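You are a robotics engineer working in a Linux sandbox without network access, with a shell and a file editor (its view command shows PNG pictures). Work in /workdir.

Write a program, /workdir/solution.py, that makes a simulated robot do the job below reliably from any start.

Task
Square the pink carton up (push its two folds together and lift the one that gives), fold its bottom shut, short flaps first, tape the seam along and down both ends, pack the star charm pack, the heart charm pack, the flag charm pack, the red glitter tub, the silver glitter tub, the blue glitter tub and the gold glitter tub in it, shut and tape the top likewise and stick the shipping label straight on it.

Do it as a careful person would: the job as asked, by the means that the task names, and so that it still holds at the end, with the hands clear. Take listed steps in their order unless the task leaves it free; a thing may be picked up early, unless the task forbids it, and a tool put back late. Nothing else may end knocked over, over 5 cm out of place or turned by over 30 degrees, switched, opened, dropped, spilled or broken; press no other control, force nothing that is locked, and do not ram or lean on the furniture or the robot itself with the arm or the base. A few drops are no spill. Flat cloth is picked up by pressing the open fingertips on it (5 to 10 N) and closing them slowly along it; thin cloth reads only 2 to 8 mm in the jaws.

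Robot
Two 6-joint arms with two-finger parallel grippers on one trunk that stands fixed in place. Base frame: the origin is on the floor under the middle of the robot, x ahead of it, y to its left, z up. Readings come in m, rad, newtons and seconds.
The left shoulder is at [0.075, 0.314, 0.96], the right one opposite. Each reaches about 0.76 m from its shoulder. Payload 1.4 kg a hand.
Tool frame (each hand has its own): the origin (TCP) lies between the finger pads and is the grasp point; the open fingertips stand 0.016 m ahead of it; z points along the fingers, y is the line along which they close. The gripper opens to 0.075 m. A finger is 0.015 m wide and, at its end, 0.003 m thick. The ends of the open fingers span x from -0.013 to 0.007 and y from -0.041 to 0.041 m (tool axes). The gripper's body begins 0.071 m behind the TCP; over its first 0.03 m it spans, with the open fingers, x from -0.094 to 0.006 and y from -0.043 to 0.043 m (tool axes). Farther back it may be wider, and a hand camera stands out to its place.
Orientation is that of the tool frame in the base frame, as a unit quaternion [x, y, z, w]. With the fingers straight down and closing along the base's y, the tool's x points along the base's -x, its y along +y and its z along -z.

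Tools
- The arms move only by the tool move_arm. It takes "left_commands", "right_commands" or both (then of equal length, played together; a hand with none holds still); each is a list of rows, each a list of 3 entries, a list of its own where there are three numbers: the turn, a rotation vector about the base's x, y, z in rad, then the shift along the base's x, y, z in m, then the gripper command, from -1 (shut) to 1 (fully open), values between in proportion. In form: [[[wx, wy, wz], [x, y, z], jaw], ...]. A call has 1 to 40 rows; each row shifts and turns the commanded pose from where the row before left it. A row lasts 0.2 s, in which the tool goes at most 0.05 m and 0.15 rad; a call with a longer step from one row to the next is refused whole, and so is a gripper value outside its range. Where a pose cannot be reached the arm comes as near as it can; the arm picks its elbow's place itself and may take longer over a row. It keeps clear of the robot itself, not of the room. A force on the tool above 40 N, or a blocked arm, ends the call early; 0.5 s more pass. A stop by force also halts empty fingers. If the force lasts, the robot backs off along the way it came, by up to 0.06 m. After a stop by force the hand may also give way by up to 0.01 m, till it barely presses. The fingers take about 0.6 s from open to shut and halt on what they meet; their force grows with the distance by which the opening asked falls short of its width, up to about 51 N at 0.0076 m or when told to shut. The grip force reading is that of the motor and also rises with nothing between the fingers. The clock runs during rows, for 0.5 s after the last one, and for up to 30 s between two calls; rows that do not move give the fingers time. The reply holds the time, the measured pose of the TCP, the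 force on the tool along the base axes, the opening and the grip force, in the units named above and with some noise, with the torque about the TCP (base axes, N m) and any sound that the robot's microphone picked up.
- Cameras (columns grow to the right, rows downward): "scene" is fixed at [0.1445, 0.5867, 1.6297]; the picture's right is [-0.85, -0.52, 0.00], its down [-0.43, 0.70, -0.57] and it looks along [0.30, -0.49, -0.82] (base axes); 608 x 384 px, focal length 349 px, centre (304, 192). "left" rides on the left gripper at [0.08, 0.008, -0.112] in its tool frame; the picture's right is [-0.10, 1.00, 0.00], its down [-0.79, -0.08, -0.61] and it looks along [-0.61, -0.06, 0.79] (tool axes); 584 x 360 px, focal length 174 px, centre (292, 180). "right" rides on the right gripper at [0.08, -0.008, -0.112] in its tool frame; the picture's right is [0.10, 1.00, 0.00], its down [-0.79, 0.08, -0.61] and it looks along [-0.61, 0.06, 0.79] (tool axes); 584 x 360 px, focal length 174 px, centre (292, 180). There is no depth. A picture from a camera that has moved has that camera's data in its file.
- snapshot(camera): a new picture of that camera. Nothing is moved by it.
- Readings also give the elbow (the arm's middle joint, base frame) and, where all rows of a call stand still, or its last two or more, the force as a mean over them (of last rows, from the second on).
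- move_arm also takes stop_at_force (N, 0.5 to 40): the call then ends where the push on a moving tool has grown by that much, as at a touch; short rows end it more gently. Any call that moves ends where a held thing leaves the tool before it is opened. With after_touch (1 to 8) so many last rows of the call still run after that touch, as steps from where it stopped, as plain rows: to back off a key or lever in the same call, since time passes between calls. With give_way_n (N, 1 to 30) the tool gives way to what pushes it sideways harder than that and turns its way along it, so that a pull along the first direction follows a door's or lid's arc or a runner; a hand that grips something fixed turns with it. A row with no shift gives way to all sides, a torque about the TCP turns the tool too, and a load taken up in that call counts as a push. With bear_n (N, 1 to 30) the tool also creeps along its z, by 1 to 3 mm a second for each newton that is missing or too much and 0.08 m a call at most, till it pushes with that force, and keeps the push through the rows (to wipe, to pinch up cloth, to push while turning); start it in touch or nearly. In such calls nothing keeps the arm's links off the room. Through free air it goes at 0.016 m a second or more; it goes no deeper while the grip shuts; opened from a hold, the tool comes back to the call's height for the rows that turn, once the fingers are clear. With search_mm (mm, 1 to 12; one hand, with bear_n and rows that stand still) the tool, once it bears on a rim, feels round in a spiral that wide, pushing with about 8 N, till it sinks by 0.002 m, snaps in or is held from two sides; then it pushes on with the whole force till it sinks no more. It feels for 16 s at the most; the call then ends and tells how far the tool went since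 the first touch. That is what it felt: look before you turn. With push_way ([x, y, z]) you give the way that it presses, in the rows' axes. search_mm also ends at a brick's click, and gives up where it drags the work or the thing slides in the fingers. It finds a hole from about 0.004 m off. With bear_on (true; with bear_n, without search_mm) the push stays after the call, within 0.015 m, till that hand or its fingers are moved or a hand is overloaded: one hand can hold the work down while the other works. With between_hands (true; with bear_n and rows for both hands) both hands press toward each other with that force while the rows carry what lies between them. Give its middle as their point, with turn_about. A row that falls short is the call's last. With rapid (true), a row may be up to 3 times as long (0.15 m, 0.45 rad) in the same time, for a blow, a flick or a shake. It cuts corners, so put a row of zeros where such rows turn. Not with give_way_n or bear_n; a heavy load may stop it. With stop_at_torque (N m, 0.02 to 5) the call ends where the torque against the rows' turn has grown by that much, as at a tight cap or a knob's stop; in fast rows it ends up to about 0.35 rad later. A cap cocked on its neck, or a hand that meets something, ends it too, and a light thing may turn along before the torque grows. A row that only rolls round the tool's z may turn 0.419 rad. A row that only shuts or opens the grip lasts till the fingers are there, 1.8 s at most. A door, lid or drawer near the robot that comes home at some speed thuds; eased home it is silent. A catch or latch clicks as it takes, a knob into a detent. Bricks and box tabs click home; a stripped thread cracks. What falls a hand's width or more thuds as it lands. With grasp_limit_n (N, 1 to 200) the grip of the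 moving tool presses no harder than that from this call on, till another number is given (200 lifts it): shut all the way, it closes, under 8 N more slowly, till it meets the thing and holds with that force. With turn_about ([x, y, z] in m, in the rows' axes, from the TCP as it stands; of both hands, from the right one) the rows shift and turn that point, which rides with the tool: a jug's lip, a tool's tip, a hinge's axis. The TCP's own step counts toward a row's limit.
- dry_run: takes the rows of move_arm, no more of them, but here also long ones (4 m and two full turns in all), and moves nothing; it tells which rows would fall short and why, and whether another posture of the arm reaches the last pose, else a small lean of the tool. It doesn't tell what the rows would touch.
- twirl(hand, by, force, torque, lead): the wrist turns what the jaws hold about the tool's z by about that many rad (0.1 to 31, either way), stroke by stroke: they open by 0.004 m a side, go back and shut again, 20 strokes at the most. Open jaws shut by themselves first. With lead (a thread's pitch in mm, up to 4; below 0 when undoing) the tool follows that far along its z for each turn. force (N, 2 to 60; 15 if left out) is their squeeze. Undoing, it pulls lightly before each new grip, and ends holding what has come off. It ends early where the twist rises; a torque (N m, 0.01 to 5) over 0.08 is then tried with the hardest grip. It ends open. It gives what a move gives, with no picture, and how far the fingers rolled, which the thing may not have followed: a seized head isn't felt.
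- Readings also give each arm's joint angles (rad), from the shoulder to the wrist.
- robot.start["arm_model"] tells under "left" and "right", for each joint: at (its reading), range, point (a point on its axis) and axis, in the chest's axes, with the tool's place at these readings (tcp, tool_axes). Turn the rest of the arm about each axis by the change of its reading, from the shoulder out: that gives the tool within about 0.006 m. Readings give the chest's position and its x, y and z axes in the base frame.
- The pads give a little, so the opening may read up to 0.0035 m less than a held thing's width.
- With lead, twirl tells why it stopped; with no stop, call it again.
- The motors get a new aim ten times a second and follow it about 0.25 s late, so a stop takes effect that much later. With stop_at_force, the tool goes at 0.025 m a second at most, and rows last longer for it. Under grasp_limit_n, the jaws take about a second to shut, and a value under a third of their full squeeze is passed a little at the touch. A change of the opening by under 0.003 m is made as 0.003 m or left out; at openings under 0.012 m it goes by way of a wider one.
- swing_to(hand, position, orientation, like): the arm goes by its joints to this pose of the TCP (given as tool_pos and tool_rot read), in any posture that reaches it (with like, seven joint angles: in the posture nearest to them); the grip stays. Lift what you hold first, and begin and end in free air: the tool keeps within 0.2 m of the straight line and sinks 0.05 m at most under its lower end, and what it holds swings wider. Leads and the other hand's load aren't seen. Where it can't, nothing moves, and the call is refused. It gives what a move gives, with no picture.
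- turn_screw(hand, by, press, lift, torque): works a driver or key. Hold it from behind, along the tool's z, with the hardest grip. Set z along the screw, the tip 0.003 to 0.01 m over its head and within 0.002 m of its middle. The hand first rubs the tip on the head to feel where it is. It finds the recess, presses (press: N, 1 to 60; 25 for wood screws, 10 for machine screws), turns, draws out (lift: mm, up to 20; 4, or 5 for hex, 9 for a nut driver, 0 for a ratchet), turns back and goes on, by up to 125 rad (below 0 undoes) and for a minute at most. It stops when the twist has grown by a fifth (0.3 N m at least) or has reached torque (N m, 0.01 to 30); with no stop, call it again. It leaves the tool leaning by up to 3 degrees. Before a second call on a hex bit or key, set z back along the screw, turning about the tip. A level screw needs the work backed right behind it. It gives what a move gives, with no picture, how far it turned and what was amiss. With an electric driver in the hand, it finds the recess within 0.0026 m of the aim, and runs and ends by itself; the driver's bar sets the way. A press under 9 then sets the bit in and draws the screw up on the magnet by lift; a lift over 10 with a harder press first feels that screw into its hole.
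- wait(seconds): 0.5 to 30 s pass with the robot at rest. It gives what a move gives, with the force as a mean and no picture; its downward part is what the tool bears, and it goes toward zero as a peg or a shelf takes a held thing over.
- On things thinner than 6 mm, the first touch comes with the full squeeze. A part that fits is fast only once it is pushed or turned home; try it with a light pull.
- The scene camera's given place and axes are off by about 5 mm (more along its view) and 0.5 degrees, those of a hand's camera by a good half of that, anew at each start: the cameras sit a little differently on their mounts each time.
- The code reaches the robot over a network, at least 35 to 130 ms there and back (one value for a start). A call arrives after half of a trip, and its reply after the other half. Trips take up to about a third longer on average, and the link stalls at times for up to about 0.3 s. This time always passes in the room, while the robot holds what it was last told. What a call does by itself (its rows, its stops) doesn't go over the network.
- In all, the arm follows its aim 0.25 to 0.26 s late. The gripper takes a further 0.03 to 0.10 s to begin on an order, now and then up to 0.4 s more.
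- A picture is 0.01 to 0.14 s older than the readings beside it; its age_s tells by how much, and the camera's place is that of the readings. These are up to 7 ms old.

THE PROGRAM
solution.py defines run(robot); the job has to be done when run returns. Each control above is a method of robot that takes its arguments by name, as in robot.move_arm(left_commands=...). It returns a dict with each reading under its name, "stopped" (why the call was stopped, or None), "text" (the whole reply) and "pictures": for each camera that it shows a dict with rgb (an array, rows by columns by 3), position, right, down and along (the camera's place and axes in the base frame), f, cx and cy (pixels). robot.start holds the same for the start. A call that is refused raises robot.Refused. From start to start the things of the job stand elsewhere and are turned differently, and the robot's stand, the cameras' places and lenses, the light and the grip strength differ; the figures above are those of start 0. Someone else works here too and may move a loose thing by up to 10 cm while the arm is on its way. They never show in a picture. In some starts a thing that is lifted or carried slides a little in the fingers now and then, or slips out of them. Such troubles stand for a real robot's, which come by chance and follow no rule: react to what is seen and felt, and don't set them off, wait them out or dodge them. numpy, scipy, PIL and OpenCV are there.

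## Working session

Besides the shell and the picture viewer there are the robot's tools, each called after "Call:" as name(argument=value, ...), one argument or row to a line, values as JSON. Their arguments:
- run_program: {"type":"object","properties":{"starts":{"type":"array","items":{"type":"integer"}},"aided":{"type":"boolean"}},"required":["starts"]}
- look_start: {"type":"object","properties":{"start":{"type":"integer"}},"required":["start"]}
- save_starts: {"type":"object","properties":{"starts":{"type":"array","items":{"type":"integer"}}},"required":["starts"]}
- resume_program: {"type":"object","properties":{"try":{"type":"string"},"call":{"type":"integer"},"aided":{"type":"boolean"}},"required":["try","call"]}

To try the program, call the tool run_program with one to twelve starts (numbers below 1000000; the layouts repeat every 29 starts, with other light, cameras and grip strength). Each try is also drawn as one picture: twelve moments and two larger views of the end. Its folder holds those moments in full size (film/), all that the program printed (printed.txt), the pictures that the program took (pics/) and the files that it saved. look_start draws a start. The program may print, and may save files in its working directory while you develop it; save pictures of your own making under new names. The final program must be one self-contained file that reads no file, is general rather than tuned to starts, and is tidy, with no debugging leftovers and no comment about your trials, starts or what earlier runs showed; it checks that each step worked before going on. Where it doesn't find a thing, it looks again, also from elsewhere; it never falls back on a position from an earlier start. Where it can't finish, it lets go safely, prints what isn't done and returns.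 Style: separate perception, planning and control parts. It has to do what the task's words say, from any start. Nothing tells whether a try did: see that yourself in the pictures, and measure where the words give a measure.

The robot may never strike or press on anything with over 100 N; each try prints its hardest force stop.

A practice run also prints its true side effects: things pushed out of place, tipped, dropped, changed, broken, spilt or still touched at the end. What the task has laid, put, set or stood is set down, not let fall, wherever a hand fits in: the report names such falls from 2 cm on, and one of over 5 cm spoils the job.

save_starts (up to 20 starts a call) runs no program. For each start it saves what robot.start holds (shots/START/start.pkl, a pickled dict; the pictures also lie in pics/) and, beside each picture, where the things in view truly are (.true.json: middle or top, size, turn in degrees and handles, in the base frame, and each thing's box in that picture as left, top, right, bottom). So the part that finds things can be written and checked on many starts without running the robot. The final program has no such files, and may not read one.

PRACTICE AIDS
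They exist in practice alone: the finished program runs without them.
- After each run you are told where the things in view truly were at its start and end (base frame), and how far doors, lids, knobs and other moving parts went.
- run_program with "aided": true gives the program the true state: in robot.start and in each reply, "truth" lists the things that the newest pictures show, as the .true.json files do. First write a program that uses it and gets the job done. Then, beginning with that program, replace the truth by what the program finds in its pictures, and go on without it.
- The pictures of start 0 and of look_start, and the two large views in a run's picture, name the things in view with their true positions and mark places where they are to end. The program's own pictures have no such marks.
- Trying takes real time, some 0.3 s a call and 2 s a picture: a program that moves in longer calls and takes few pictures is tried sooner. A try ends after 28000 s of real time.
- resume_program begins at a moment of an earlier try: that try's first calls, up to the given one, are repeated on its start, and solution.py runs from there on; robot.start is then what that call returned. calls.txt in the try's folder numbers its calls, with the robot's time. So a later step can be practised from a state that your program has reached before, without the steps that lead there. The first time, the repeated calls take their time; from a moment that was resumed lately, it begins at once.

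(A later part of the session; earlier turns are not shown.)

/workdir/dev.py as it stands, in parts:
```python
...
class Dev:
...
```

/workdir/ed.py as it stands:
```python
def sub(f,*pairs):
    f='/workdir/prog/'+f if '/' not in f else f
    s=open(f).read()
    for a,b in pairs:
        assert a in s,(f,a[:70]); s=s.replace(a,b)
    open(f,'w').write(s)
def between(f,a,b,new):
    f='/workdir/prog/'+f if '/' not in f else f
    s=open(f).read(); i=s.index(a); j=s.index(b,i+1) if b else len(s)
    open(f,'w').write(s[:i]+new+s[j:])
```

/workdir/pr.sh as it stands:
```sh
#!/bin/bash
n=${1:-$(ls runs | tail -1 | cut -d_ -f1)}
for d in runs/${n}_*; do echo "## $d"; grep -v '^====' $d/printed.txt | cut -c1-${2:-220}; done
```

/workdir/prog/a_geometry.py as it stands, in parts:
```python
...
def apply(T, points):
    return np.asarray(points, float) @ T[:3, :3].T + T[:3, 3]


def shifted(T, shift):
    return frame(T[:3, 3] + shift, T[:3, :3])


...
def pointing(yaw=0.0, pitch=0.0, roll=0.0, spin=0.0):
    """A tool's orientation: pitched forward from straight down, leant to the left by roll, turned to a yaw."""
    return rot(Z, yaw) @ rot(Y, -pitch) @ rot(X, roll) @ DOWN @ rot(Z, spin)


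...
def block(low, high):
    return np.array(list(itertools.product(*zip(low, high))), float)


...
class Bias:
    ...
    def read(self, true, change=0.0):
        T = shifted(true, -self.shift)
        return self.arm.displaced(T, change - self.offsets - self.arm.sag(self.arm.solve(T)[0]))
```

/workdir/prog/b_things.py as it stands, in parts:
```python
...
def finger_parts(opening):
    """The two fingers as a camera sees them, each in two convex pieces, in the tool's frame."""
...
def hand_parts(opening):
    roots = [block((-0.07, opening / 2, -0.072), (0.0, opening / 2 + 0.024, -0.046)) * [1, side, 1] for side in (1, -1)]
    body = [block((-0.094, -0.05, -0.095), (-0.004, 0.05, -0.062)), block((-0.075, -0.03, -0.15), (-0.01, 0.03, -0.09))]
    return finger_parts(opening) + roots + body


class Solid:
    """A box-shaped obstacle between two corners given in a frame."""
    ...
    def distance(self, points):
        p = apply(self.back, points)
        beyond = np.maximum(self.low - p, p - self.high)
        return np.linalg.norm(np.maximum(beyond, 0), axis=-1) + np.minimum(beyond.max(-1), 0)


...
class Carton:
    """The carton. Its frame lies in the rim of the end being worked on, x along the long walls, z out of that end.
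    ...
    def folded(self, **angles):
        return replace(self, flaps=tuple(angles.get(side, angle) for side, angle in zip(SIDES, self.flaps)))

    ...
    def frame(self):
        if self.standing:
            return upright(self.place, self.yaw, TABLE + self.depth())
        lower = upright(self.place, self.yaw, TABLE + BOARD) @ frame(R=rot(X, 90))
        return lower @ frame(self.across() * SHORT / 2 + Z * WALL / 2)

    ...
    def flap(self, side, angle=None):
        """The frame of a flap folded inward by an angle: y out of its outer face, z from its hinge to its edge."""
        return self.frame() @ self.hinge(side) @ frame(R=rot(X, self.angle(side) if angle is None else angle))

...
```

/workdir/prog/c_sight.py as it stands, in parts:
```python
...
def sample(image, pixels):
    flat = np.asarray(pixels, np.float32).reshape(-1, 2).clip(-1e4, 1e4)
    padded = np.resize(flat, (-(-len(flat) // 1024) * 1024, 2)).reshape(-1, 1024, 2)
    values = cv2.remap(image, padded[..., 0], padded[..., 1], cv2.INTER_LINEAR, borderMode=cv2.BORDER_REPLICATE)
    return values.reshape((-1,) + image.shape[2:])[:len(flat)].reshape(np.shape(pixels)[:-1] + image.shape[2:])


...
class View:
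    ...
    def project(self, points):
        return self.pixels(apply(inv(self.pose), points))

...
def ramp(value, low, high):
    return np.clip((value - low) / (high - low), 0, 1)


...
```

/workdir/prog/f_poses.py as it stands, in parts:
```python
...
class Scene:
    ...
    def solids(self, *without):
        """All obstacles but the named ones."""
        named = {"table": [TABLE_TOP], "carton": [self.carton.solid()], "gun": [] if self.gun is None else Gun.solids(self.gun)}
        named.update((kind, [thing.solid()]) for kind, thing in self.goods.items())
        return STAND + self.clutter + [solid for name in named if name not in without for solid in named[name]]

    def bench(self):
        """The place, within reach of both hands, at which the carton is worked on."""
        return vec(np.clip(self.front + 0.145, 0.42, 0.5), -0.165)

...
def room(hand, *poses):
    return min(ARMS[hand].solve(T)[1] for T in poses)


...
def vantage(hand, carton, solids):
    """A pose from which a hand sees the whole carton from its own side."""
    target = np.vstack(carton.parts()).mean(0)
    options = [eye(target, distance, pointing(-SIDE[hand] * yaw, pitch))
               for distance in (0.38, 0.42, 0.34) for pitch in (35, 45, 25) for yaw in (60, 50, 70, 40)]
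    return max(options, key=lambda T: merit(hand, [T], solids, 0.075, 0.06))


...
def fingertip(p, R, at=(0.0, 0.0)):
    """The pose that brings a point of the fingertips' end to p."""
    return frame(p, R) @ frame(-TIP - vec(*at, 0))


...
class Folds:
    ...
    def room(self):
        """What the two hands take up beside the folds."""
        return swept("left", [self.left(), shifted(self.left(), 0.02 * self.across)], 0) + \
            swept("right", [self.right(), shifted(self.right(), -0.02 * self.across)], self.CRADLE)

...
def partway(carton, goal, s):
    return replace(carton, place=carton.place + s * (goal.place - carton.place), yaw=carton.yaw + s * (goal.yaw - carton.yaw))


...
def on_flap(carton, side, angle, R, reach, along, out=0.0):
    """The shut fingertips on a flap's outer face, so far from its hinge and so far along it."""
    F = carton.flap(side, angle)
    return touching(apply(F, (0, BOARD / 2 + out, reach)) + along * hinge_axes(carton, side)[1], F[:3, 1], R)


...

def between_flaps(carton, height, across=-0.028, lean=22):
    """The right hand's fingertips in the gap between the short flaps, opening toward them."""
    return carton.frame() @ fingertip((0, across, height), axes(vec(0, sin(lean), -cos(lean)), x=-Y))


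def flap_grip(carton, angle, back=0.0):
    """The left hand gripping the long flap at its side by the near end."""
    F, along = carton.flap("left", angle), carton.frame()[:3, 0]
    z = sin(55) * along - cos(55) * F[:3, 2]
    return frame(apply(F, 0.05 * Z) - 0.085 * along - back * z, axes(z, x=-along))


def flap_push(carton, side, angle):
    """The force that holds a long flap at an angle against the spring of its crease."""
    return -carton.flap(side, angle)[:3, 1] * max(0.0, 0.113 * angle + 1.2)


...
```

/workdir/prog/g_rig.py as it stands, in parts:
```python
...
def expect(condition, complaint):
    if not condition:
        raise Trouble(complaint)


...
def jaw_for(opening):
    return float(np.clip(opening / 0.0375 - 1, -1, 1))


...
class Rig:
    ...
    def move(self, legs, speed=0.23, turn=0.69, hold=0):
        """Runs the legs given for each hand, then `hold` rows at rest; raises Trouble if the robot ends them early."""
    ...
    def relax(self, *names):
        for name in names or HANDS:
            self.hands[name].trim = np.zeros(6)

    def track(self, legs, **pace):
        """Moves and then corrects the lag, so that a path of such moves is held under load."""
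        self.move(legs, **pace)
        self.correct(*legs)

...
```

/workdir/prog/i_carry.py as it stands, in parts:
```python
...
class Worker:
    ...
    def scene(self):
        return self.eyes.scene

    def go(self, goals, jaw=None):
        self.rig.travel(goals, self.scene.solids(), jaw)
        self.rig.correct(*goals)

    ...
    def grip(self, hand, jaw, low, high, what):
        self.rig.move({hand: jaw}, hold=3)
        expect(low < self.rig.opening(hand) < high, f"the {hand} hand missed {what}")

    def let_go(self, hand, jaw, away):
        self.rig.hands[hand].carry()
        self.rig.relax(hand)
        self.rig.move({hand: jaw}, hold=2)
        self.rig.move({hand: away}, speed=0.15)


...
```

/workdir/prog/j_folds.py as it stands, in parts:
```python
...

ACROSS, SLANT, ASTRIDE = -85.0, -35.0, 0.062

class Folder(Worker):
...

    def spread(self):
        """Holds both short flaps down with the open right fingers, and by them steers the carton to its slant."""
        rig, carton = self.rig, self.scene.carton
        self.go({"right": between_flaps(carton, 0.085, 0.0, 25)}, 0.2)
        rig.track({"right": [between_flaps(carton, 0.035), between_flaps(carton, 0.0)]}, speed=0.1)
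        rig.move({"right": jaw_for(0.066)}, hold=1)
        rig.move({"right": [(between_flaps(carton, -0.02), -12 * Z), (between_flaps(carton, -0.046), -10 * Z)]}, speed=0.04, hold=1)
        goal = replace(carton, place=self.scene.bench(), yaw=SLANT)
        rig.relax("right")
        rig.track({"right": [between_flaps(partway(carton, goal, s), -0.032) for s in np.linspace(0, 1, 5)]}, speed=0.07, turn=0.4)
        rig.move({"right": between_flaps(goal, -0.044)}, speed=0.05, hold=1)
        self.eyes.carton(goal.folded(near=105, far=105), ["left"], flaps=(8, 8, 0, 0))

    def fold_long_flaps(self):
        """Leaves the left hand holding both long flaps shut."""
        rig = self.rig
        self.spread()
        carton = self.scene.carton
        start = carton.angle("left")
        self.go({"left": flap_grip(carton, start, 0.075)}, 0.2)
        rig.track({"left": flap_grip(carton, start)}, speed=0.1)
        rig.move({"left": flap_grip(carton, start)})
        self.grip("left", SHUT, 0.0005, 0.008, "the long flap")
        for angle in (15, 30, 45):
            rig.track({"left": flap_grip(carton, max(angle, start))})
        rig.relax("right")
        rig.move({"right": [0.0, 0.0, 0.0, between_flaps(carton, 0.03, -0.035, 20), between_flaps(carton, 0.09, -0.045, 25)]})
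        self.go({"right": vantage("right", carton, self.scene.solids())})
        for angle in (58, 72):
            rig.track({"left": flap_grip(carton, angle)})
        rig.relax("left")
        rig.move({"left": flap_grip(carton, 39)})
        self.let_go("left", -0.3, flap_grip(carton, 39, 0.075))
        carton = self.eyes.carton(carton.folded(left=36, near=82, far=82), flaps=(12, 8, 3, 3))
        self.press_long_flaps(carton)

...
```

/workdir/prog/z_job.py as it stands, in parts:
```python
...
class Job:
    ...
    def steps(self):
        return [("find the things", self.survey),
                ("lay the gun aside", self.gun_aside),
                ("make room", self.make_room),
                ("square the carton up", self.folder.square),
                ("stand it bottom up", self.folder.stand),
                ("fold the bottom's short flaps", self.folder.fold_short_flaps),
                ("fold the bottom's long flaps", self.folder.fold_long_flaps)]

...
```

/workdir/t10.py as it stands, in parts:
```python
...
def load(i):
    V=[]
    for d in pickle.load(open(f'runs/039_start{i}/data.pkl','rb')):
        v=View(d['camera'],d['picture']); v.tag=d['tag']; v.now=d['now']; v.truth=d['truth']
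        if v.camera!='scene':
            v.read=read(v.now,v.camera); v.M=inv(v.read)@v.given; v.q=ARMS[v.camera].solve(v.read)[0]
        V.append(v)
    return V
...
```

```bash
cd /workdir && cat > t32.py <<'EOF'
import sys; sys.path.insert(0,'/workdir/prog')
from z_job import *
np.set_printoptions(precision=3,suppress=True,linewidth=220)
def flapsolid(c,side,a): 
    half=LONG/2-SLOT; return Solid(c.flap(side,a),(-half,-BOARD/2,0),(half,BOARD/2,FLAP))
def pts(T,w):
    P=[]
    for part in hand_parts(w)+[block((0.0,-0.015,-0.135),(0.06,0.015,-0.112)),block((0.06,-0.022,-0.14),(0.105,0.022,-0.1))]:
        for a,b in itertools.combinations(part,2):
            P+= [a+s*(b-a) for s in np.linspace(0,1,9)]
    return apply(T,np.array(P))
for floored in (False,True):
  for lean in (10,16,22):
    for across in (-0.028,-0.02,-0.012):
        c=Carton(vec(0.5,-0.165),-35,floored=floored); T=between_flaps(c,-0.036,across,lean); P=pts(T,0.068)
        right=max([a for a in range(-30,30) if flapsolid(c,'right',a).distance(P).min()>0.002 and all(flapsolid(c,'right',b).distance(P).min()>0 for b in range(-30,a,3))] or [-99])
        left=min(a for a in range(0,90) if flapsolid(c,'left',a).distance(P).min()<0.002)
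        r=[min(room('right',between_flaps(Carton(vec(x,-0.165),yaw,floored=floored),h,across,lean)) for h in (0.085,-0.036) for yaw in (-90,-60,-30)) for x in (0.42,0.5)]
        print(floored,lean,across,'right flap <=',right,'left <=',left,'room',np.round(r,2))
EOF
python3 t32.py
```

```text
False 10 -0.028 right flap <= -99 left <= 20 room [ 0.11 -0.13]
False 10 -0.02 right flap <= -99 left <= 13 room [ 0.1  -0.15]
False 10 -0.012 right flap <= -99 left <= 6 room [ 0.09 -0.18]
False 16 -0.028 right flap <= 14 left <= 27 room [ 0.21 -0.01]
False 16 -0.02 right flap <= -99 left <= 20 room [ 0.21 -0.04]
False 16 -0.012 right flap <= -99 left <= 14 room [ 0.2  -0.08]Traceback (most recent call last):
  File "/workdir/t32.py", line 17, in <module>
    left=min(a for a in range(0,90) if flapsolid(c,'left',a).distance(P).min()<0.002)
ValueError: min() iterable argument is empty
```

```bash
cd /workdir && python3 - <<'EOF'
s=open('t32.py').read()
s=s.replace("hand_parts(w)+[","finger_parts(w)+[block((-0.094,-0.043,-0.101),(0.006,0.043,-0.071)),block((-0.07,-w/2-0.024,-0.072),(0,w/2+0.024,-0.046)),")
s=s.replace("left=min(a for a in range(0,90) if flapsolid(c,'left',a).distance(P).min()<0.002)","left=min([a for a in range(0,90) if flapsolid(c,'left',a).distance(P).min()<0.002] or [90])")
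s=s.replace("(10,16,22)","(16,22,28)").replace("(-0.028,-0.02,-0.012)","(-0.036,-0.028,-0.02,-0.012)").replace("(False,True)","(False,)")
open('t32.py','w').write(s)
EOF
python3 t32.py
```

```text
False 16 -0.036 right flap <= -1 left <= 53 room [0.22 0.02]
False 16 -0.028 right flap <= 5 left <= 46 room [ 0.21 -0.01]
False 16 -0.02 right flap <= -99 left <= 39 room [ 0.21 -0.04]
False 16 -0.012 right flap <= -99 left <= 15 room [ 0.2  -0.08]
False 22 -0.036 right flap <= -11 left <= 90 room [0.32 0.17]
False 22 -0.028 right flap <= -4 left <= 90 room [0.32 0.16]
False 22 -0.02 right flap <= -99 left <= 46 room [0.32 0.14]
False 22 -0.012 right flap <= -99 left <= 39 room [0.32 0.13]
False 28 -0.036 right flap <= -22 left <= 90 room [0.41 0.3 ]
False 28 -0.028 right flap <= -99 left <= 90 room [0.42 0.3 ]
False 28 -0.02 right flap <= -99 left <= 90 room [0.42 0.29]
False 28 -0.012 right flap <= -99 left <= 45 room [0.43 0.28]
```

```bash
cd /workdir && python3 - <<'EOF'
from ed import *
between('prog/j_folds.py','    def spread(self):','    def fold_long_flaps','''    def spread(self):
        """Wedges the open right fingers between the short flaps, bears these down, and steers the carton to its slant."""
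        rig, carton = self.rig, self.scene.carton
        self.go({"right": between_flaps(carton, 0.085, 0.0, 25)}, 0.2)
        rig.track({"right": [between_flaps(carton, 0.035), between_flaps(carton, 0.012)]}, speed=0.1)
        rig.move({"right": [between_flaps(carton, 0.007), jaw_for(0.07)]}, hold=1)
        rig.move({"right": [(between_flaps(carton, -0.015), -8 * Z), (between_flaps(carton, -0.036), jaw_for(0.066), -6 * Z)]}, speed=0.04, hold=1)
        goal = replace(carton, place=self.scene.bench(), yaw=SLANT)
        rig.relax("right")
        rig.track({"right": [between_flaps(partway(carton, goal, s), -0.03) for s in np.linspace(0, 1, 5)]}, speed=0.07, turn=0.4)
        rig.move({"right": (between_flaps(goal, -0.036), -3 * Z)}, speed=0.05, hold=1)
        self.eyes.carton(goal.folded(near=105, far=105), ["left"], flaps=(8, 8, 0, 0))

''')
s=open('prog/j_folds.py').read()
s=s[:s.index('    def fold_long_flaps')]+'''    def start_long_flap(self):
        """Bends the left flap in over the short ones while these are held down; it then holds them by itself."""
        rig = self.rig
        self.spread()
        carton = self.scene.carton
        start = carton.angle("left")
        self.go({"left": flap_grip(carton, start, 0.075)}, 0.2)
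        rig.track({"left": flap_grip(carton, start)}, speed=0.1)
        rig.move({"left": flap_grip(carton, start)})
        self.grip("left", SHUT, 0.0005, 0.008, "the long flap")
        for angle in (15, 30, 45):
            rig.track({"left": flap_grip(carton, max(angle, start))})
        rig.relax("right")
        rig.move({"right": [0.0, 0.0, 0.0, between_flaps(carton, 0.03, -0.035, 20), between_flaps(carton, 0.09, -0.045, 25)]})
        self.go({"right": vantage("right", carton, self.scene.solids())})
        for angle in (58, 72):
            rig.track({"left": flap_grip(carton, angle)})
        rig.relax("left")
        rig.move({"left": flap_grip(carton, 36)})
        self.let_go("left", -0.3, flap_grip(carton, 36, 0.075))
        carton = self.eyes.carton(carton.folded(left=30, near=86, far=86), flaps=(12, 8, 1, 1))
        expect(carton.angle("left") > 22, "the long flap did not go in over the short ones")

    def fold_long_flaps(self):
        """Presses both long flaps shut at once, from opposite sides; they then stay half shut."""
        rig, carton = self.rig, self.scene.carton
        starts = {side: carton.angle(side) - 3 for side in HANDS}
        self.go({side: shifted(pressing(carton, side, starts[side], 0.035), 0.02 * Z) for side in HANDS}, SHUT)
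        rig.track({side: pressing(carton, side, starts[side], 0.012) for side in HANDS})
        for angles in ((36, 0), (43, 14), (51, 28), (59, 42), (68, 56), (77, 70), (85, 82), (92, 92)):
            rig.track({side: (pressing(carton, side, max(angle, starts[side])), flap_push(carton, side, angle, starts[side]))
                       for side, angle in zip(HANDS, angles)})
        rig.relax()
        rig.move({side: [pressing(carton, side, *at) for at in ((70, 0.003), (48, 0.012), (35, 0.035))] for side in HANDS}, speed=0.1)
        carton = self.eyes.carton(carton.folded(left=42, right=42, near=88, far=88), flaps=(15, 15, 0, 0))
        expect(min(carton.angle("left"), carton.angle("right")) > 34, "a long flap sprang back")

    def hold_shut(self):
        """Shuts both long flaps with the left fingers, which stay on them."""
        rig, carton = self.rig, self.scene.carton
        start = min(carton.angle("left"), carton.angle("right"))
        self.go({"left": astride(carton, start, 0.04)[0]}, OPEN)
        rig.track({"left": astride(carton, start, 0.008)[0]}, speed=0.1)
        for angle in (55, 68, 80, 91):
            pose, opening = astride(carton, angle)
            rig.track({"left": (pose, jaw_for(opening), -11 * ramp(angle, start, 90) * Z)}, speed=0.05)
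        self.scene.carton = carton.folded(left=90, right=90, near=90, far=90)
'''
open('prog/j_folds.py','w').write(s)
s=open('prog/f_poses.py').read()
s=s[:s.index('def flap_push')]+'''def flap_push(carton, side, angle, rest):
    """The force that holds a long flap at an angle against the spring of its crease."""
    return -carton.flap(side, angle)[:3, 1] * np.clip(0.17 * (angle - rest), 0, 0.06 * max(angle, 0) + 1.2)


def pressing(carton, side, angle, out=0.0):
    """A hand's shut fingertips on the long flap at its own side."""
    if side == "left":
        R = pointing(carton.yaw - 25, np.interp(angle, [35, 90], [52, 40]))
    else:
        R = pointing(carton.yaw + 15, 20, np.interp(angle, [0, 90], [42, 35]))
    return on_flap(carton, side, angle, R, np.interp(angle, [40, 90], [0.063, 0.055]), -0.02 - SIDE[side] * 0.012 * ramp(angle, 60, 85), out)


def astride(carton, angle, height=0.0, along=-0.07):
    """The left hand's pose and opening when its fingertips bear on both long flaps."""
    reach = 0.057
    opening = min(0.075, SHORT + BOARD * (1 + cos(angle)) - 2 * reach * sin(angle))
    reach = (SHORT + BOARD * (1 + cos(angle)) - opening) / 2 / sin(angle)
    point = (along, 0, min(reach, FLAP) * cos(angle) + BOARD / 2 * sin(angle) + height)
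    return carton.frame() @ fingertip(point, pointing(-6, 37), (0.007, 0)), opening
'''
open('prog/f_poses.py','w').write(s)
sub('prog/j_folds.py',("ACROSS, SLANT, ASTRIDE = -85.0, -35.0, 0.062","ACROSS, SLANT = -85.0, -35.0"))
sub('prog/z_job.py',('''                ("fold the bottom's long flaps", self.folder.fold_long_flaps)]''','''                ("start the bottom's first long flap", self.folder.start_long_flap),
                ("fold the bottom's long flaps", self.folder.fold_long_flaps),
                ("hold the flaps shut", self.folder.hold_shut)]'''))
sub('prog/f_poses.py',("across=-0.028, lean=22","across=-0.025, lean=22"))
EOF
cat dry_more.py 2>/dev/null; python3 dry.py -v -f "first long" 10 0 6 19
```

```text
10
t=215 cpu=7
   start the bottom's first long flap: room l 0.370@spread:99, clutter 0.028@start_long_flap:125, things 0.194@start_long_flap:116, room r 0.340@start_long_flap:122, arms 0.015@start_long_flap:122
   fold the bottom's long flaps: room l 0.383@carton:50, clutter 0.079@fold_long_flaps:136, things 0.203@fold_long_flaps:139, room r 0.408@carton:50, arms 0.029@fold_long_flaps:139
   hold the flaps shut: room l 0.300@hold_shut:150, clutter 0.073@hold_shut:150, things 0.238@hold_shut:154, room r 0.408@hold_shut:150, arms 0.071@hold_shut:150
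0
t=213 cpu=7
   start the bottom's first long flap: room l 0.374@start_long_flap:125, clutter 0.006@start_long_flap:125, things 0.144@start_long_flap:125, room r 0.354@carton:50, arms 0.015@start_long_flap:122
   fold the bottom's long flaps: room l 0.479@carton:50, clutter 0.031@fold_long_flaps:136, things 0.168@fold_long_flaps:139, room r 0.364@carton:50, arms 0.029@fold_long_flaps:139
   hold the flaps shut: room l 0.522@hold_shut:150, clutter 0.088@hold_shut:150, things 0.190@hold_shut:154, room r 0.364@hold_shut:150, arms 0.071@hold_shut:150
6
t=235 cpu=8
   start the bottom's first long flap: room l 0.354@start_long_flap:125, clutter -0.002@start_long_flap:125, things 0.148@start_long_flap:125, room r 0.339@carton:50, arms 0.015@start_long_flap:122
   fold the bottom's long flaps: room l 0.494@carton:50, clutter 0.021@fold_long_flaps:136, things 0.182@fold_long_flaps:139, room r 0.350@carton:50, arms 0.029@fold_long_flaps:139
   hold the flaps shut: room l 0.537@hold_shut:150, clutter 0.080@hold_shut:150, things 0.195@hold_shut:154, room r 0.350@hold_shut:150, arms 0.071@hold_shut:150
19
t=236 cpu=7
   start the bottom's first long flap: room l 0.370@spread:99, clutter 0.028@start_long_flap:125, things 0.147@start_long_flap:125, room r 0.340@start_long_flap:122, arms 0.015@start_long_flap:122
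   fold the bottom's long flaps: room l 0.383@carton:50, clutter 0.079@fold_long_flaps:136, things 0.168@fold_long_flaps:139, room r 0.408@carton:50, arms 0.029@fold_long_flaps:139
   hold the flaps shut: room l 0.300@hold_shut:150, clutter 0.073@hold_shut:150, things 0.192@hold_shut:154, room r 0.408@hold_shut:150, arms 0.071@hold_shut:150
```

```bash
cd /workdir && cat > solution.py <<'EOF'
import sys; sys.path.insert(0,'/workdir')
from dev import *
def run(robot): Dev(robot,verbose=('flap',),peek=('flap',)).run()
EOF
```

```text
(no output)
```

Call:
resume_program(
  try="043_start10",
  call=214,
  aided=true,
)

```text
start 10: the program ran to its end; ended at 351 s after 84 calls; force stops 0; side effects: parcel front bottom is still touched; picture: runs/044_start10/film.png
truly, at the start (base frame, m): pink carton middle [0.525, -0.135, 0.742], turned -90.0 degrees; star charm pack middle [0.608, 0.064, 0.753], turned 97.0 degrees; pink carton inside top [0.48, -0.135, 0.818], turned -90.0 degrees; heart charm pack middle [0.48, 0.141, 0.753], turned 152.0 degrees; flag charm pack middle [0.499, 0.049, 0.753], turned 60.0 degrees; red glitter tub middle [0.576, 0.169, 0.758], turned -143.0 degrees; silver glitter tub middle [0.391, 0.151, 0.758], turned -126.0 degrees; blue glitter tub middle [0.662, 0.222, 0.758], turned -32.0 degrees; gold glitter tub middle [0.388, 0.042, 0.758], turned 94.0 degrees; shipping label middle [0.673, 0.12, 0.815], turned -90.0 degrees; pink carton left bottom flap middle [0.44, -0.1, 0.748], turned to 0.0 degrees (shut 90.0, open 0.0); pink carton front bottom flap middle [0.436, -0.135, 0.742], turned to 0.0 degrees (shut 90.0, open 0.0); pink carton back bottom flap middle [0.436, -0.285, 0.751], turned to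 0.0 degrees (shut 90.0, open 0.0); ball of twine middle [0.5, 0.35, 0.775], turned 40.0 degrees; pink carton left wall middle [0.525, -0.1, 0.748], turned to 2.0 degrees (shut 90.0, open 0.0); pink carton right bottom flap middle [0.44, -0.32, 0.744], turned to -0.0 degrees (shut 90.0, open 0.0)
truly, at the end (base frame, m): pink carton middle [0.525, -0.056, 0.866], turned 161.0 degrees; pink carton inside top [0.5, -0.129, 0.911], turned 161.0 degrees; heart charm pack middle [0.483, 0.187, 0.753], turned 153.0 degrees; flag charm pack middle [0.409, 0.246, 0.753], turned 60.0 degrees; red glitter tub middle [0.576, 0.169, 0.758], turned -143.0 degrees; silver glitter tub middle [0.391, 0.151, 0.758], turned -126.0 degrees; blue glitter tub middle [0.662, 0.222, 0.758], turned -32.0 degrees; gold glitter tub middle [0.542, 0.245, 0.758], turned 154.0 degrees; shipping label middle [0.673, 0.12, 0.815], turned -90.0 degrees; pink carton right bottom flap middle [0.429, -0.105, 0.916], turned to 85.7 degrees (shut 90.0, open 0.0); pink carton front bottom flap middle [0.516, -0.083, 0.943], turned to 47.1 degrees (shut 90.0, open 0.0); pink carton right wall middle [0.393, -0.093, 0.866], turned to 88.9 degrees (shut 90.0, open 0.0); pink carton back bottom flap middle [0.473, -0.199, 0.955], turned to 2.3 degrees (shut 90.0, open 0.0); pink carton left bottom flap middle [0.569, -0.152, 0.915], turned to 87.6 degrees (shut 90.0, open 0.0); pink carton back wall middle [0.473, -0.201, 0.866], turned to 91.1 degrees (shut 90.0, open 0.0); pink carton right top flap middle [0.393, -0.093, 0.781], turned to 0.0 degrees (shut 90.0, open 0.0)
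truly, parts that move: pink carton left bottom flap turns from 90 (shut) to 0 (open) degrees: 0 at the start, 0 to 128.4 on the way, 87.6 at the end; pink carton front bottom flap turns from 90 (shut) to 0 (open) degrees: 0 at the start, -4.7 to 75.4 on the way, 47.1 at the end; pink carton back bottom flap turns from 90 (shut) to 0 (open) degrees: 0 at the start, -39.5 to 21.6 on the way, 2.3 at the end; pink carton left wall turns from 90 (shut) to 0 (open) degrees: 2 at the start, 2 to 89.3 on the way, 89.3 at the end; pink carton right bottom flap turns from 90 (shut) to 0 (open) degrees: -0 at the start, -0 to 141.1 on the way, 85.7 at the end; pink carton right wall turns from 90 (shut) to 0 (open) degrees: 81.8 at the start, 79.2 to 89.3 on the way, 88.9 at the end; pink carton back wall turns from 90 (shut) to 0 (open) degrees: 98.2 at the start, 90.7 to 100.8 on the way, 91.1 at the end; pink carton right top flap turns from 90 (shut) to 0 (open) degrees: 0 at the start, 0 to 0 on the way, 0 at the end
                                                                                                                                                                                                                                                                                                                                                                                                                                                                                                                                                                                                                                                                                                                                                                                                                                                                                                                                                                                                                                                                                                                                                                                                                                                                                                                                                                                                                            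                                                                                                                                                                                                                                                                                                                                                                                                                                                                                                                                                                                                                                                                                                                                                                                                                                                                                                                                                                                                                                                                                                                                                                      .
```

```bash
cd /workdir; ./pr.sh 044 230
```

```text
## runs/044_start10
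[282] spread:100 r(473,-189,943) e(-6,-1,-2) F(4,1,1) w45 | C(587,-194,866) y88 t90 bbf=-17 bw=93 lbf=69 lw=87 rbf=74 rw=87
[284] spread:101 r(477,-188,941) e(-2,0,1) F(0,1,5) w69 | C(588,-196,866) y89 t90 bbf=-17 bw=93 lbf=69 lw=87 rbf=73 rw=87
[286] spread:102 r(470,-190,893) e(-8,-3,-3) F(2,2,3) w66 | C(581,-187,866) y93 t90 bbf=-17 bw=91 lbf=105 lw=89 rbf=110 rw=89
[290] spread:105 r(463,-192,904) e(2,-2,1) F(-5,-1,-1) w66 | C(522,-97,873) y149 t90 bbf=-17 bw=91 lbf=99 lw=89 rbf=109 rw=89
[292] spread:106 r(458,-191,895) e(-3,0,-2) F(-2,-1,1) w66 | C(515,-94,866) y150 t90 bbf=-17 bw=91 lbf=104 lw=89 rbf=108 rw=89
   carton [1, 2] (476,-163) y-30 l-0 f(-5,-17,105,105) a0.84 n155 err(-1,-2,1) -0.1 | C(515,-94,866) y150 t90 bbf=-17 bw=91 lbf=104 lw=89 rbf=108 rw=89
[297] start_long_flap:116 l(443,-46,969) e(1,3,1) F(-4,3,-1) w45 | C(515,-94,866) y150 t90 bbf=-17 bw=91 lbf=104 lw=89 rbf=108 rw=89
[298] start_long_flap:117 l(445,-51,970) e(2,-1,2) F(-4,4,-1) w45 | C(515,-94,866) y150 t90 bbf=-17 bw=91 lbf=104 lw=89 rbf=108 rw=89
[300] grip:28 l(445,-51,970) e(2,-1,2) F(-1,0,1) w2 | C(515,-94,866) y150 t90 bbf=-17 bw=91 fbf=-4 lbf=105 lw=89 rbf=109 rw=89
[302] start_long_flap:120 l(434,-68,970) e(0,-4,3) F(-3,5,1) w2 | C(514,-97,868) y150 t90 bbf=-17 bw=91 fbf=13 lbf=105 lw=89 rbf=109 rw=89
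[303] start_long_flap:120 l(428,-80,963) e(0,-5,2) F(-1,5,1) w3 | C(515,-98,867) y150 t90 bbf=-17 bw=91 fbf=29 lbf=105 lw=89 rbf=109 rw=89
[304] start_long_flap:120 l(426,-85,959) e(2,-1,6) F(-1,8,4) w3 | C(521,-89,873) y153 t91 bbf=-17 bw=92 fbf=41 lbf=106 lw=88 rbf=111 rw=88
[306] start_long_flap:122 r(455,-208,1020) e(5,-1,-2) F(0,1,-1) w38 | C(521,-86,874) y153 t92 bbf=-17 bw=91 fbf=43 lbf=88 lw=89 rbf=85 rw=89
[310] start_long_flap:125 l(419,-91,944) e(-1,0,0) F(-1,3,2) w2 | C(515,-88,867) y152 t90 bbf=-17 bw=91 fbf=59 lbf=88 rbf=87 rw=89
[311] start_long_flap:125 l(415,-100,942) e(-2,-6,8) F(-4,2,12) w3 | C(515,-97,878) y150 t94 bbf=-40 bw=91 fbf=67 lbf=89 rbf=88 rw=89
[313] start_long_flap:127 l(428,-77,960) e(2,2,1) F(1,-4,0) w2 | C(517,-87,866) y151 t90 bbf=-19 bw=91 fbf=38 lbf=87 rbf=84 rw=89
[315] let_go:34 l(427,-78,957) e(1,1,-2) F(1,-5,-1) w26 | C(517,-87,866) y151 t90 bbf=-19 bw=91 fbf=32 lbf=87 rbf=83 rw=89
[316] let_go:35 l(362,-76,989) e(2,-6,-4) F(2,-5,1) w26 | C(513,-86,866) y153 t90 bbf=-19 bw=91 fbf=32 lbf=87 rbf=83 rw=89
   carton [3, 4, 5] (478,-153) y-28 l1 f(34,-21,86,86) a0.80 n240 err(1,1,1) -0.6 | C(513,-86,866) y153 t90 bbf=-19 bw=91 fbf=32 lbf=87 rbf=83 rw=89
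== 7 start the bottom's first long flap: t=320.9 call 259
[324] fold_long_flaps:137 l(474,-82,988) e(-6,0,-2) F(-1,0,2) w0 r(394,-259,981) e(-3,0,2) F(0,0,1) w0 | C(513,-86,866) y153 t90 bbf=-19 bw=91 fbf=32 lbf=87 lw=89 rbf=83 rw=89
[325] fold_long_flaps:139 l(477,-94,983) e(3,1,1) F(1,1,2) w0 r(412,-224,992) e(-2,2,0) F(-4,0,-2) w0 | C(519,-83,866) y152 t89 bbf=-7 bw=91 fbf=33 lbf=87 lw=89 rbf=83 rw=89
[326] fold_long_flaps:139 l(476,-103,980) e(5,-3,2) F(-3,5,0) w0 r(420,-209,992) e(-2,2,0) F(-5,-2,-2) w0 | C(524,-81,866) y151 t89 bbf=3 bw=91 fbf=44 lbf=88 lw=89 rbf=85 rw=89
[328] fold_long_flaps:139 l(470,-107,974) e(1,-2,2) F(-3,6,1) w0 r(432,-197,986) e(2,0,-1) F(-2,-4,2) w0 | C(525,-76,866) y152 t90 bbf=15 bw=91 fbf=54 ftf=3 lbf=88 lw=89 rbf=86 rw=89
[328] fold_long_flaps:139 l(468,-108,963) e(1,2,-3) F(-2,8,3) w0 r(435,-187,976) e(0,-2,-2) F(-4,-4,2) w0 | C(525,-68,866) y154 t90 bbf=21 bw=91 fbf=65 ftf=4 lbf=89 lw=89 rbf=88 rw=89
[330] fold_long_flaps:139 l(463,-104,953) e(1,7,-4) F(-2,8,2) w0 r(438,-181,963) e(-1,-4,-3) F(-2,-5,3) w0 | C(522,-52,866) y157 t90 bbf=21 bw=91 fbf=75 ftf=4 lbf=89 lw=89 rbf=88 rw=89
[331] fold_long_flaps:139 l(445,-110,940) e(-13,2,-9) F(-4,4,1) w0 r(447,-172,952) e(1,2,-3) F(-4,-1,0) w0 | C(528,-28,866) y159 t90 bw=92 fbf=36 lbf=88 lw=88 rbf=84 rw=88
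[332] fold_long_flaps:139 l(447,-110,935) e(-7,1,-7) F(-5,6,-1) w0 r(451,-176,941) e(-1,0,-2) F(-4,0,-2) w0 | C(529,-27,866) y159 t90 bw=92 fbf=36 lbf=88 lw=88 rbf=88 rw=88
[333] fold_long_flaps:139 l(453,-107,932) e(-1,4,-3) F(-6,4,0) w0 r(452,-178,934) e(-1,-2,0) F(0,-1,2) w0 | C(530,-26,866) y159 t90 bw=91 fbf=36 lbf=86 rbf=90 rw=89
[335] fold_long_flaps:142 l(487,-64,995) e(-1,4,-8) F(5,-4,2) w0 r(422,-216,1001) e(2,-1,-1) F(0,0,-3) w0 | C(531,-26,866) y159 t90 bw=91 fbf=36 lbf=86 lw=89 rbf=84 rw=89
   carton [6, 7, 8] (494,-109) y-29 l-5 f(62,9,88,88) a0.39 n131 err(-5,-13,1) -7.7 | C(531,-26,866) y159 t90 bw=91 fbf=36 lbf=86 lw=89 rbf=84 rw=89
   carton [6, 7, 8] (501,-98) y-22 l1 f(35,59,88,88) a0.67 n192 err(1,-1,1) -1.2 | C(531,-26,866) y159 t90 bw=91 fbf=36 lbf=86 lw=89 rbf=84 rw=89
== 8 fold the bottom's long flaps: t=339.6 call 285
[342] hold_shut:151 l(431,-67,997) e(-2,3,-6) F(2,-2,3) w75 | C(531,-26,866) y159 t90 bw=91 fbf=36 lbf=86 lw=89 rbf=84 rw=89
[344] hold_shut:154 l(433,-64,961) e(0,5,-8) F(3,-4,3) w62 | C(529,-29,866) y159 t90 bw=91 fbf=53 lbf=88 rbf=87 rw=89
[345] hold_shut:154 l(433,-65,956) e(0,4,-2) F(3,-2,6) w49 | C(523,-39,866) y162 t90 bw=91 fbf=52 lbf=88 rbf=86 rw=89
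      ! {'stopped': 'stopped in row 2 (left hand): the held thing left the tool; the commanded pose is now the measured one', 'stopped in row 2 (left hand)': 'the held thing left
[349] hold_shut:154 l(435,-70,948) e(2,0,2) F(-6,6,11) w42 | C(525,-56,866) y161 t90 bw=91 fbf=48 lbf=88 rbf=86 rw=89
[350] hold_shut:154 l(437,-68,944) e(4,2,8) F(-6,3,24) w41 | C(525,-56,866) y161 t90 bw=91 fbf=47 lbf=88 rbf=86 rw=89
== 9 hold the flaps shut: t=351.3 call 298
                                                                                                                                                                                                                                      
```

```bash
cd /workdir && rm -f v/a.png && python3 - <<'EOF'
import sys,pickle; sys.path.insert(0,'prog')
from z_job import *
ims=[]
for k in (3,4,5,6,7,8):
    v=pickle.load(open(f'runs/044_start10/v{k:03d}.pkl','rb'))
    c=v.project(vec(0.49,-0.13,0.89)).astype(int); h=85
    im=cv2.getRectSubPix(v.rgb,(2*h+20,2*h),tuple(map(float,c))); im=cv2.resize(im,None,fx=2.5,fy=2.5,interpolation=cv2.INTER_CUBIC)
    ims.append(im[::-1,::-1] if v.camera!='scene' else im)
cv2.imwrite('v/a.png',np.vstack([np.hstack(ims[:3]),np.hstack(ims[3:])])[...,::-1])
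EOF
```

```text
(no output)
```

View /workdir/v/a.png

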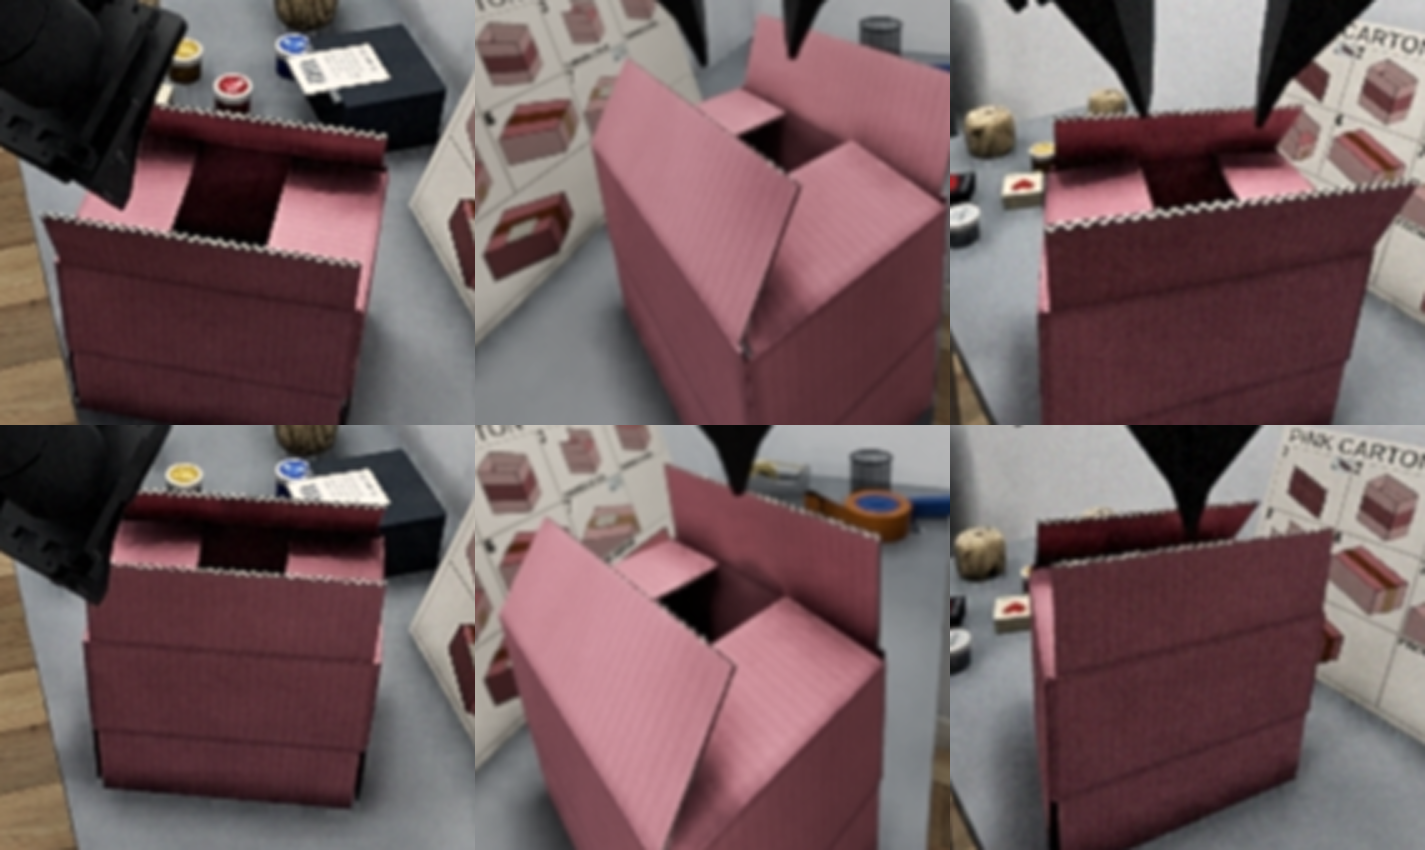

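```bash
cd /workdir && cat > t33.py <<'EOF'
import sys,glob,pickle,time; sys.path.insert(0,'/workdir/prog')
from z_job import *
np.set_printoptions(precision=2,suppress=True,linewidth=220)
def scores(views,carton,side,angles):
    half=(LONG if side in HANDS else SHORT)/2-SLOT
    rim=np.array([(x,0,FLAP) for x in np.linspace(0.004-half,half-0.004,30)])
    sides=np.array([(x,BOARD/2,z) for x in (-half,half) for z in np.linspace(0.025,FLAP-0.004,8)])
    P=np.array([apply(carton.flap(side,a),np.vstack([rim,sides])) for a in angles])
    tot=np.zeros(len(angles)); n=np.zeros(len(angles))+8
    for v in views:
        g=np.log(v.rgb[...,1]+20); e=np.hypot(cv2.Sobel(g,-1,1,0),cv2.Sobel(g,-1,0,1))/8
        e=cv2.GaussianBlur(np.float32(ramp(e,0.015,0.1)),(0,0),1.0)
        px=v.project(P); seen=sample(v.clear,px)>0.99
        tot+=((sample(e,px)-0.3)*seen).sum(1); n+=seen.sum(1)
    return tot/len(views)/46
names={'left':'front','right':'back','near':'right','far':'left'}
for d in sorted(glob.glob('runs/04[1-9]_start*')):
    fits=sorted(int(f[-7:-4]) for f in glob.glob(d+'/fit*.pkl'))
    for k in fits:
        if not glob.glob(f'{d}/v{k:03d}.pkl'): continue
        c=pickle.load(open(f'{d}/fit{k:03d}.pkl','rb'))[2]
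        if not c.standing: continue
        V=[]
        for j in range(k,k+3):
            if glob.glob(f'{d}/v{j:03d}.pkl') and (j==k or j not in fits):
                v=pickle.load(open(f'{d}/v{j:03d}.pkl','rb')); v.rgb=np.float32(v.rgb); v.clear=np.float32(v.clear); V.append(v)
            else: break
        T={}
        for v in V: T.update(v.truth)
        o=[]
        for side in SIDES:
            A=np.arange(-45,96,2.); s=scores(V,c,side,A); b=s.argmax(); second=s[abs(A-A[b])>12].max()
            t=T.get(f'pink carton {names[side]} bottom flap',{}).get('now',np.nan)
            o.append(f'{side[0]} {t:4.0f} fit{c.angle(side):4.0f} new{A[b]:4.0f} s{s[b]:.2f}/{second:.2f}')
        print(d[5:],k,len(V),' | '.join(o))
EOF
python3 t33.py
```

```text
041_start10 1 3 l    1 fit   5 new   5 s0.46/0.20 | r  -17 fit -18 new -17 s0.47/0.18 | n   26 fit  17 new  27 s0.42/0.21 | f    1 fit   6 new   3 s0.46/0.13
042_start10 1 3 l   -2 fit   1 new   3 s0.46/0.18 | r  -17 fit -19 new -17 s0.46/0.14 | n   -0 fit   2 new   3 s0.43/0.12 | f   26 fit  30 new  29 s0.44/0.28
042_start10 4 3 l   -1 fit   2 new   3 s0.48/0.19 | r  -17 fit -20 new -17 s0.48/0.13 | n   26 fit  28 new  29 s0.43/0.21 | f   26 fit  30 new  29 s0.48/0.25
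043_start10 1 3 l   -2 fit   1 new   3 s0.43/0.18 | r  -17 fit -20 new -17 s0.44/0.12 | n    0 fit   2 new   3 s0.42/0.12 | f   25 fit  28 new  27 s0.46/0.30
043_start10 4 3 l   -1 fit   2 new   1 s0.43/0.23 | r  -17 fit -17 new -17 s0.36/0.14 | n   25 fit  29 new  27 s0.42/0.22 | f   25 fit  29 new  29 s0.50/0.35
043_start10 7 3 l   -1 fit   1 new   1 s0.36/0.24 | r  -17 fit -19 new -17 s0.45/0.12 | n   74 fit  80 new  73 s0.42/0.11 | f   69 fit  77 new  69 s0.37/0.24
043_start10 10 2 l   -1 fit  -0 new -39 s0.12/0.08 | r  -17 fit -18 new -37 s0.09/0.09 | n  114 fit 105 new -13 s0.09/0.08 | f  100 fit 105 new -17 s0.16/0.12
043_start10 12 3 l   32 fit  35 new  37 s0.34/0.27 | r  -18 fit -19 new -19 s0.44/0.28 | n   84 fit  82 new  81 s0.22/0.16 | f   86 fit  82 new  89 s0.22/0.22
043_start10 15 2 l   24 fit  91 new  43 s0.42/0.40 | r   18 fit  84 new  25 s0.26/0.16 | n   82 fit  90 new  81 s0.24/0.21 | f   84 fit  90 new  13 s0.26/0.22
044_start10 1 2 l   -1 fit  -5 new  -1 s0.35/0.21 | r  -17 fit -17 new -17 s0.25/0.13 | n  108 fit 105 new  -5 s0.09/0.08 | f  104 fit 105 new   1 s0.21/0.12
044_start10 3 3 l   32 fit  34 new  37 s0.34/0.28 | r  -19 fit -21 new -21 s0.47/0.29 | n   83 fit  86 new  81 s0.24/0.18 | f   87 fit  86 new  89 s0.25/0.22
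044_start10 6 3 l   36 fit  35 new  39 s0.40/0.35 | r    2 fit  59 new   3 s0.42/0.30 | n   84 fit  88 new  51 s0.13/0.13 | f   86 fit  88 new   7 s0.26/0.17
```

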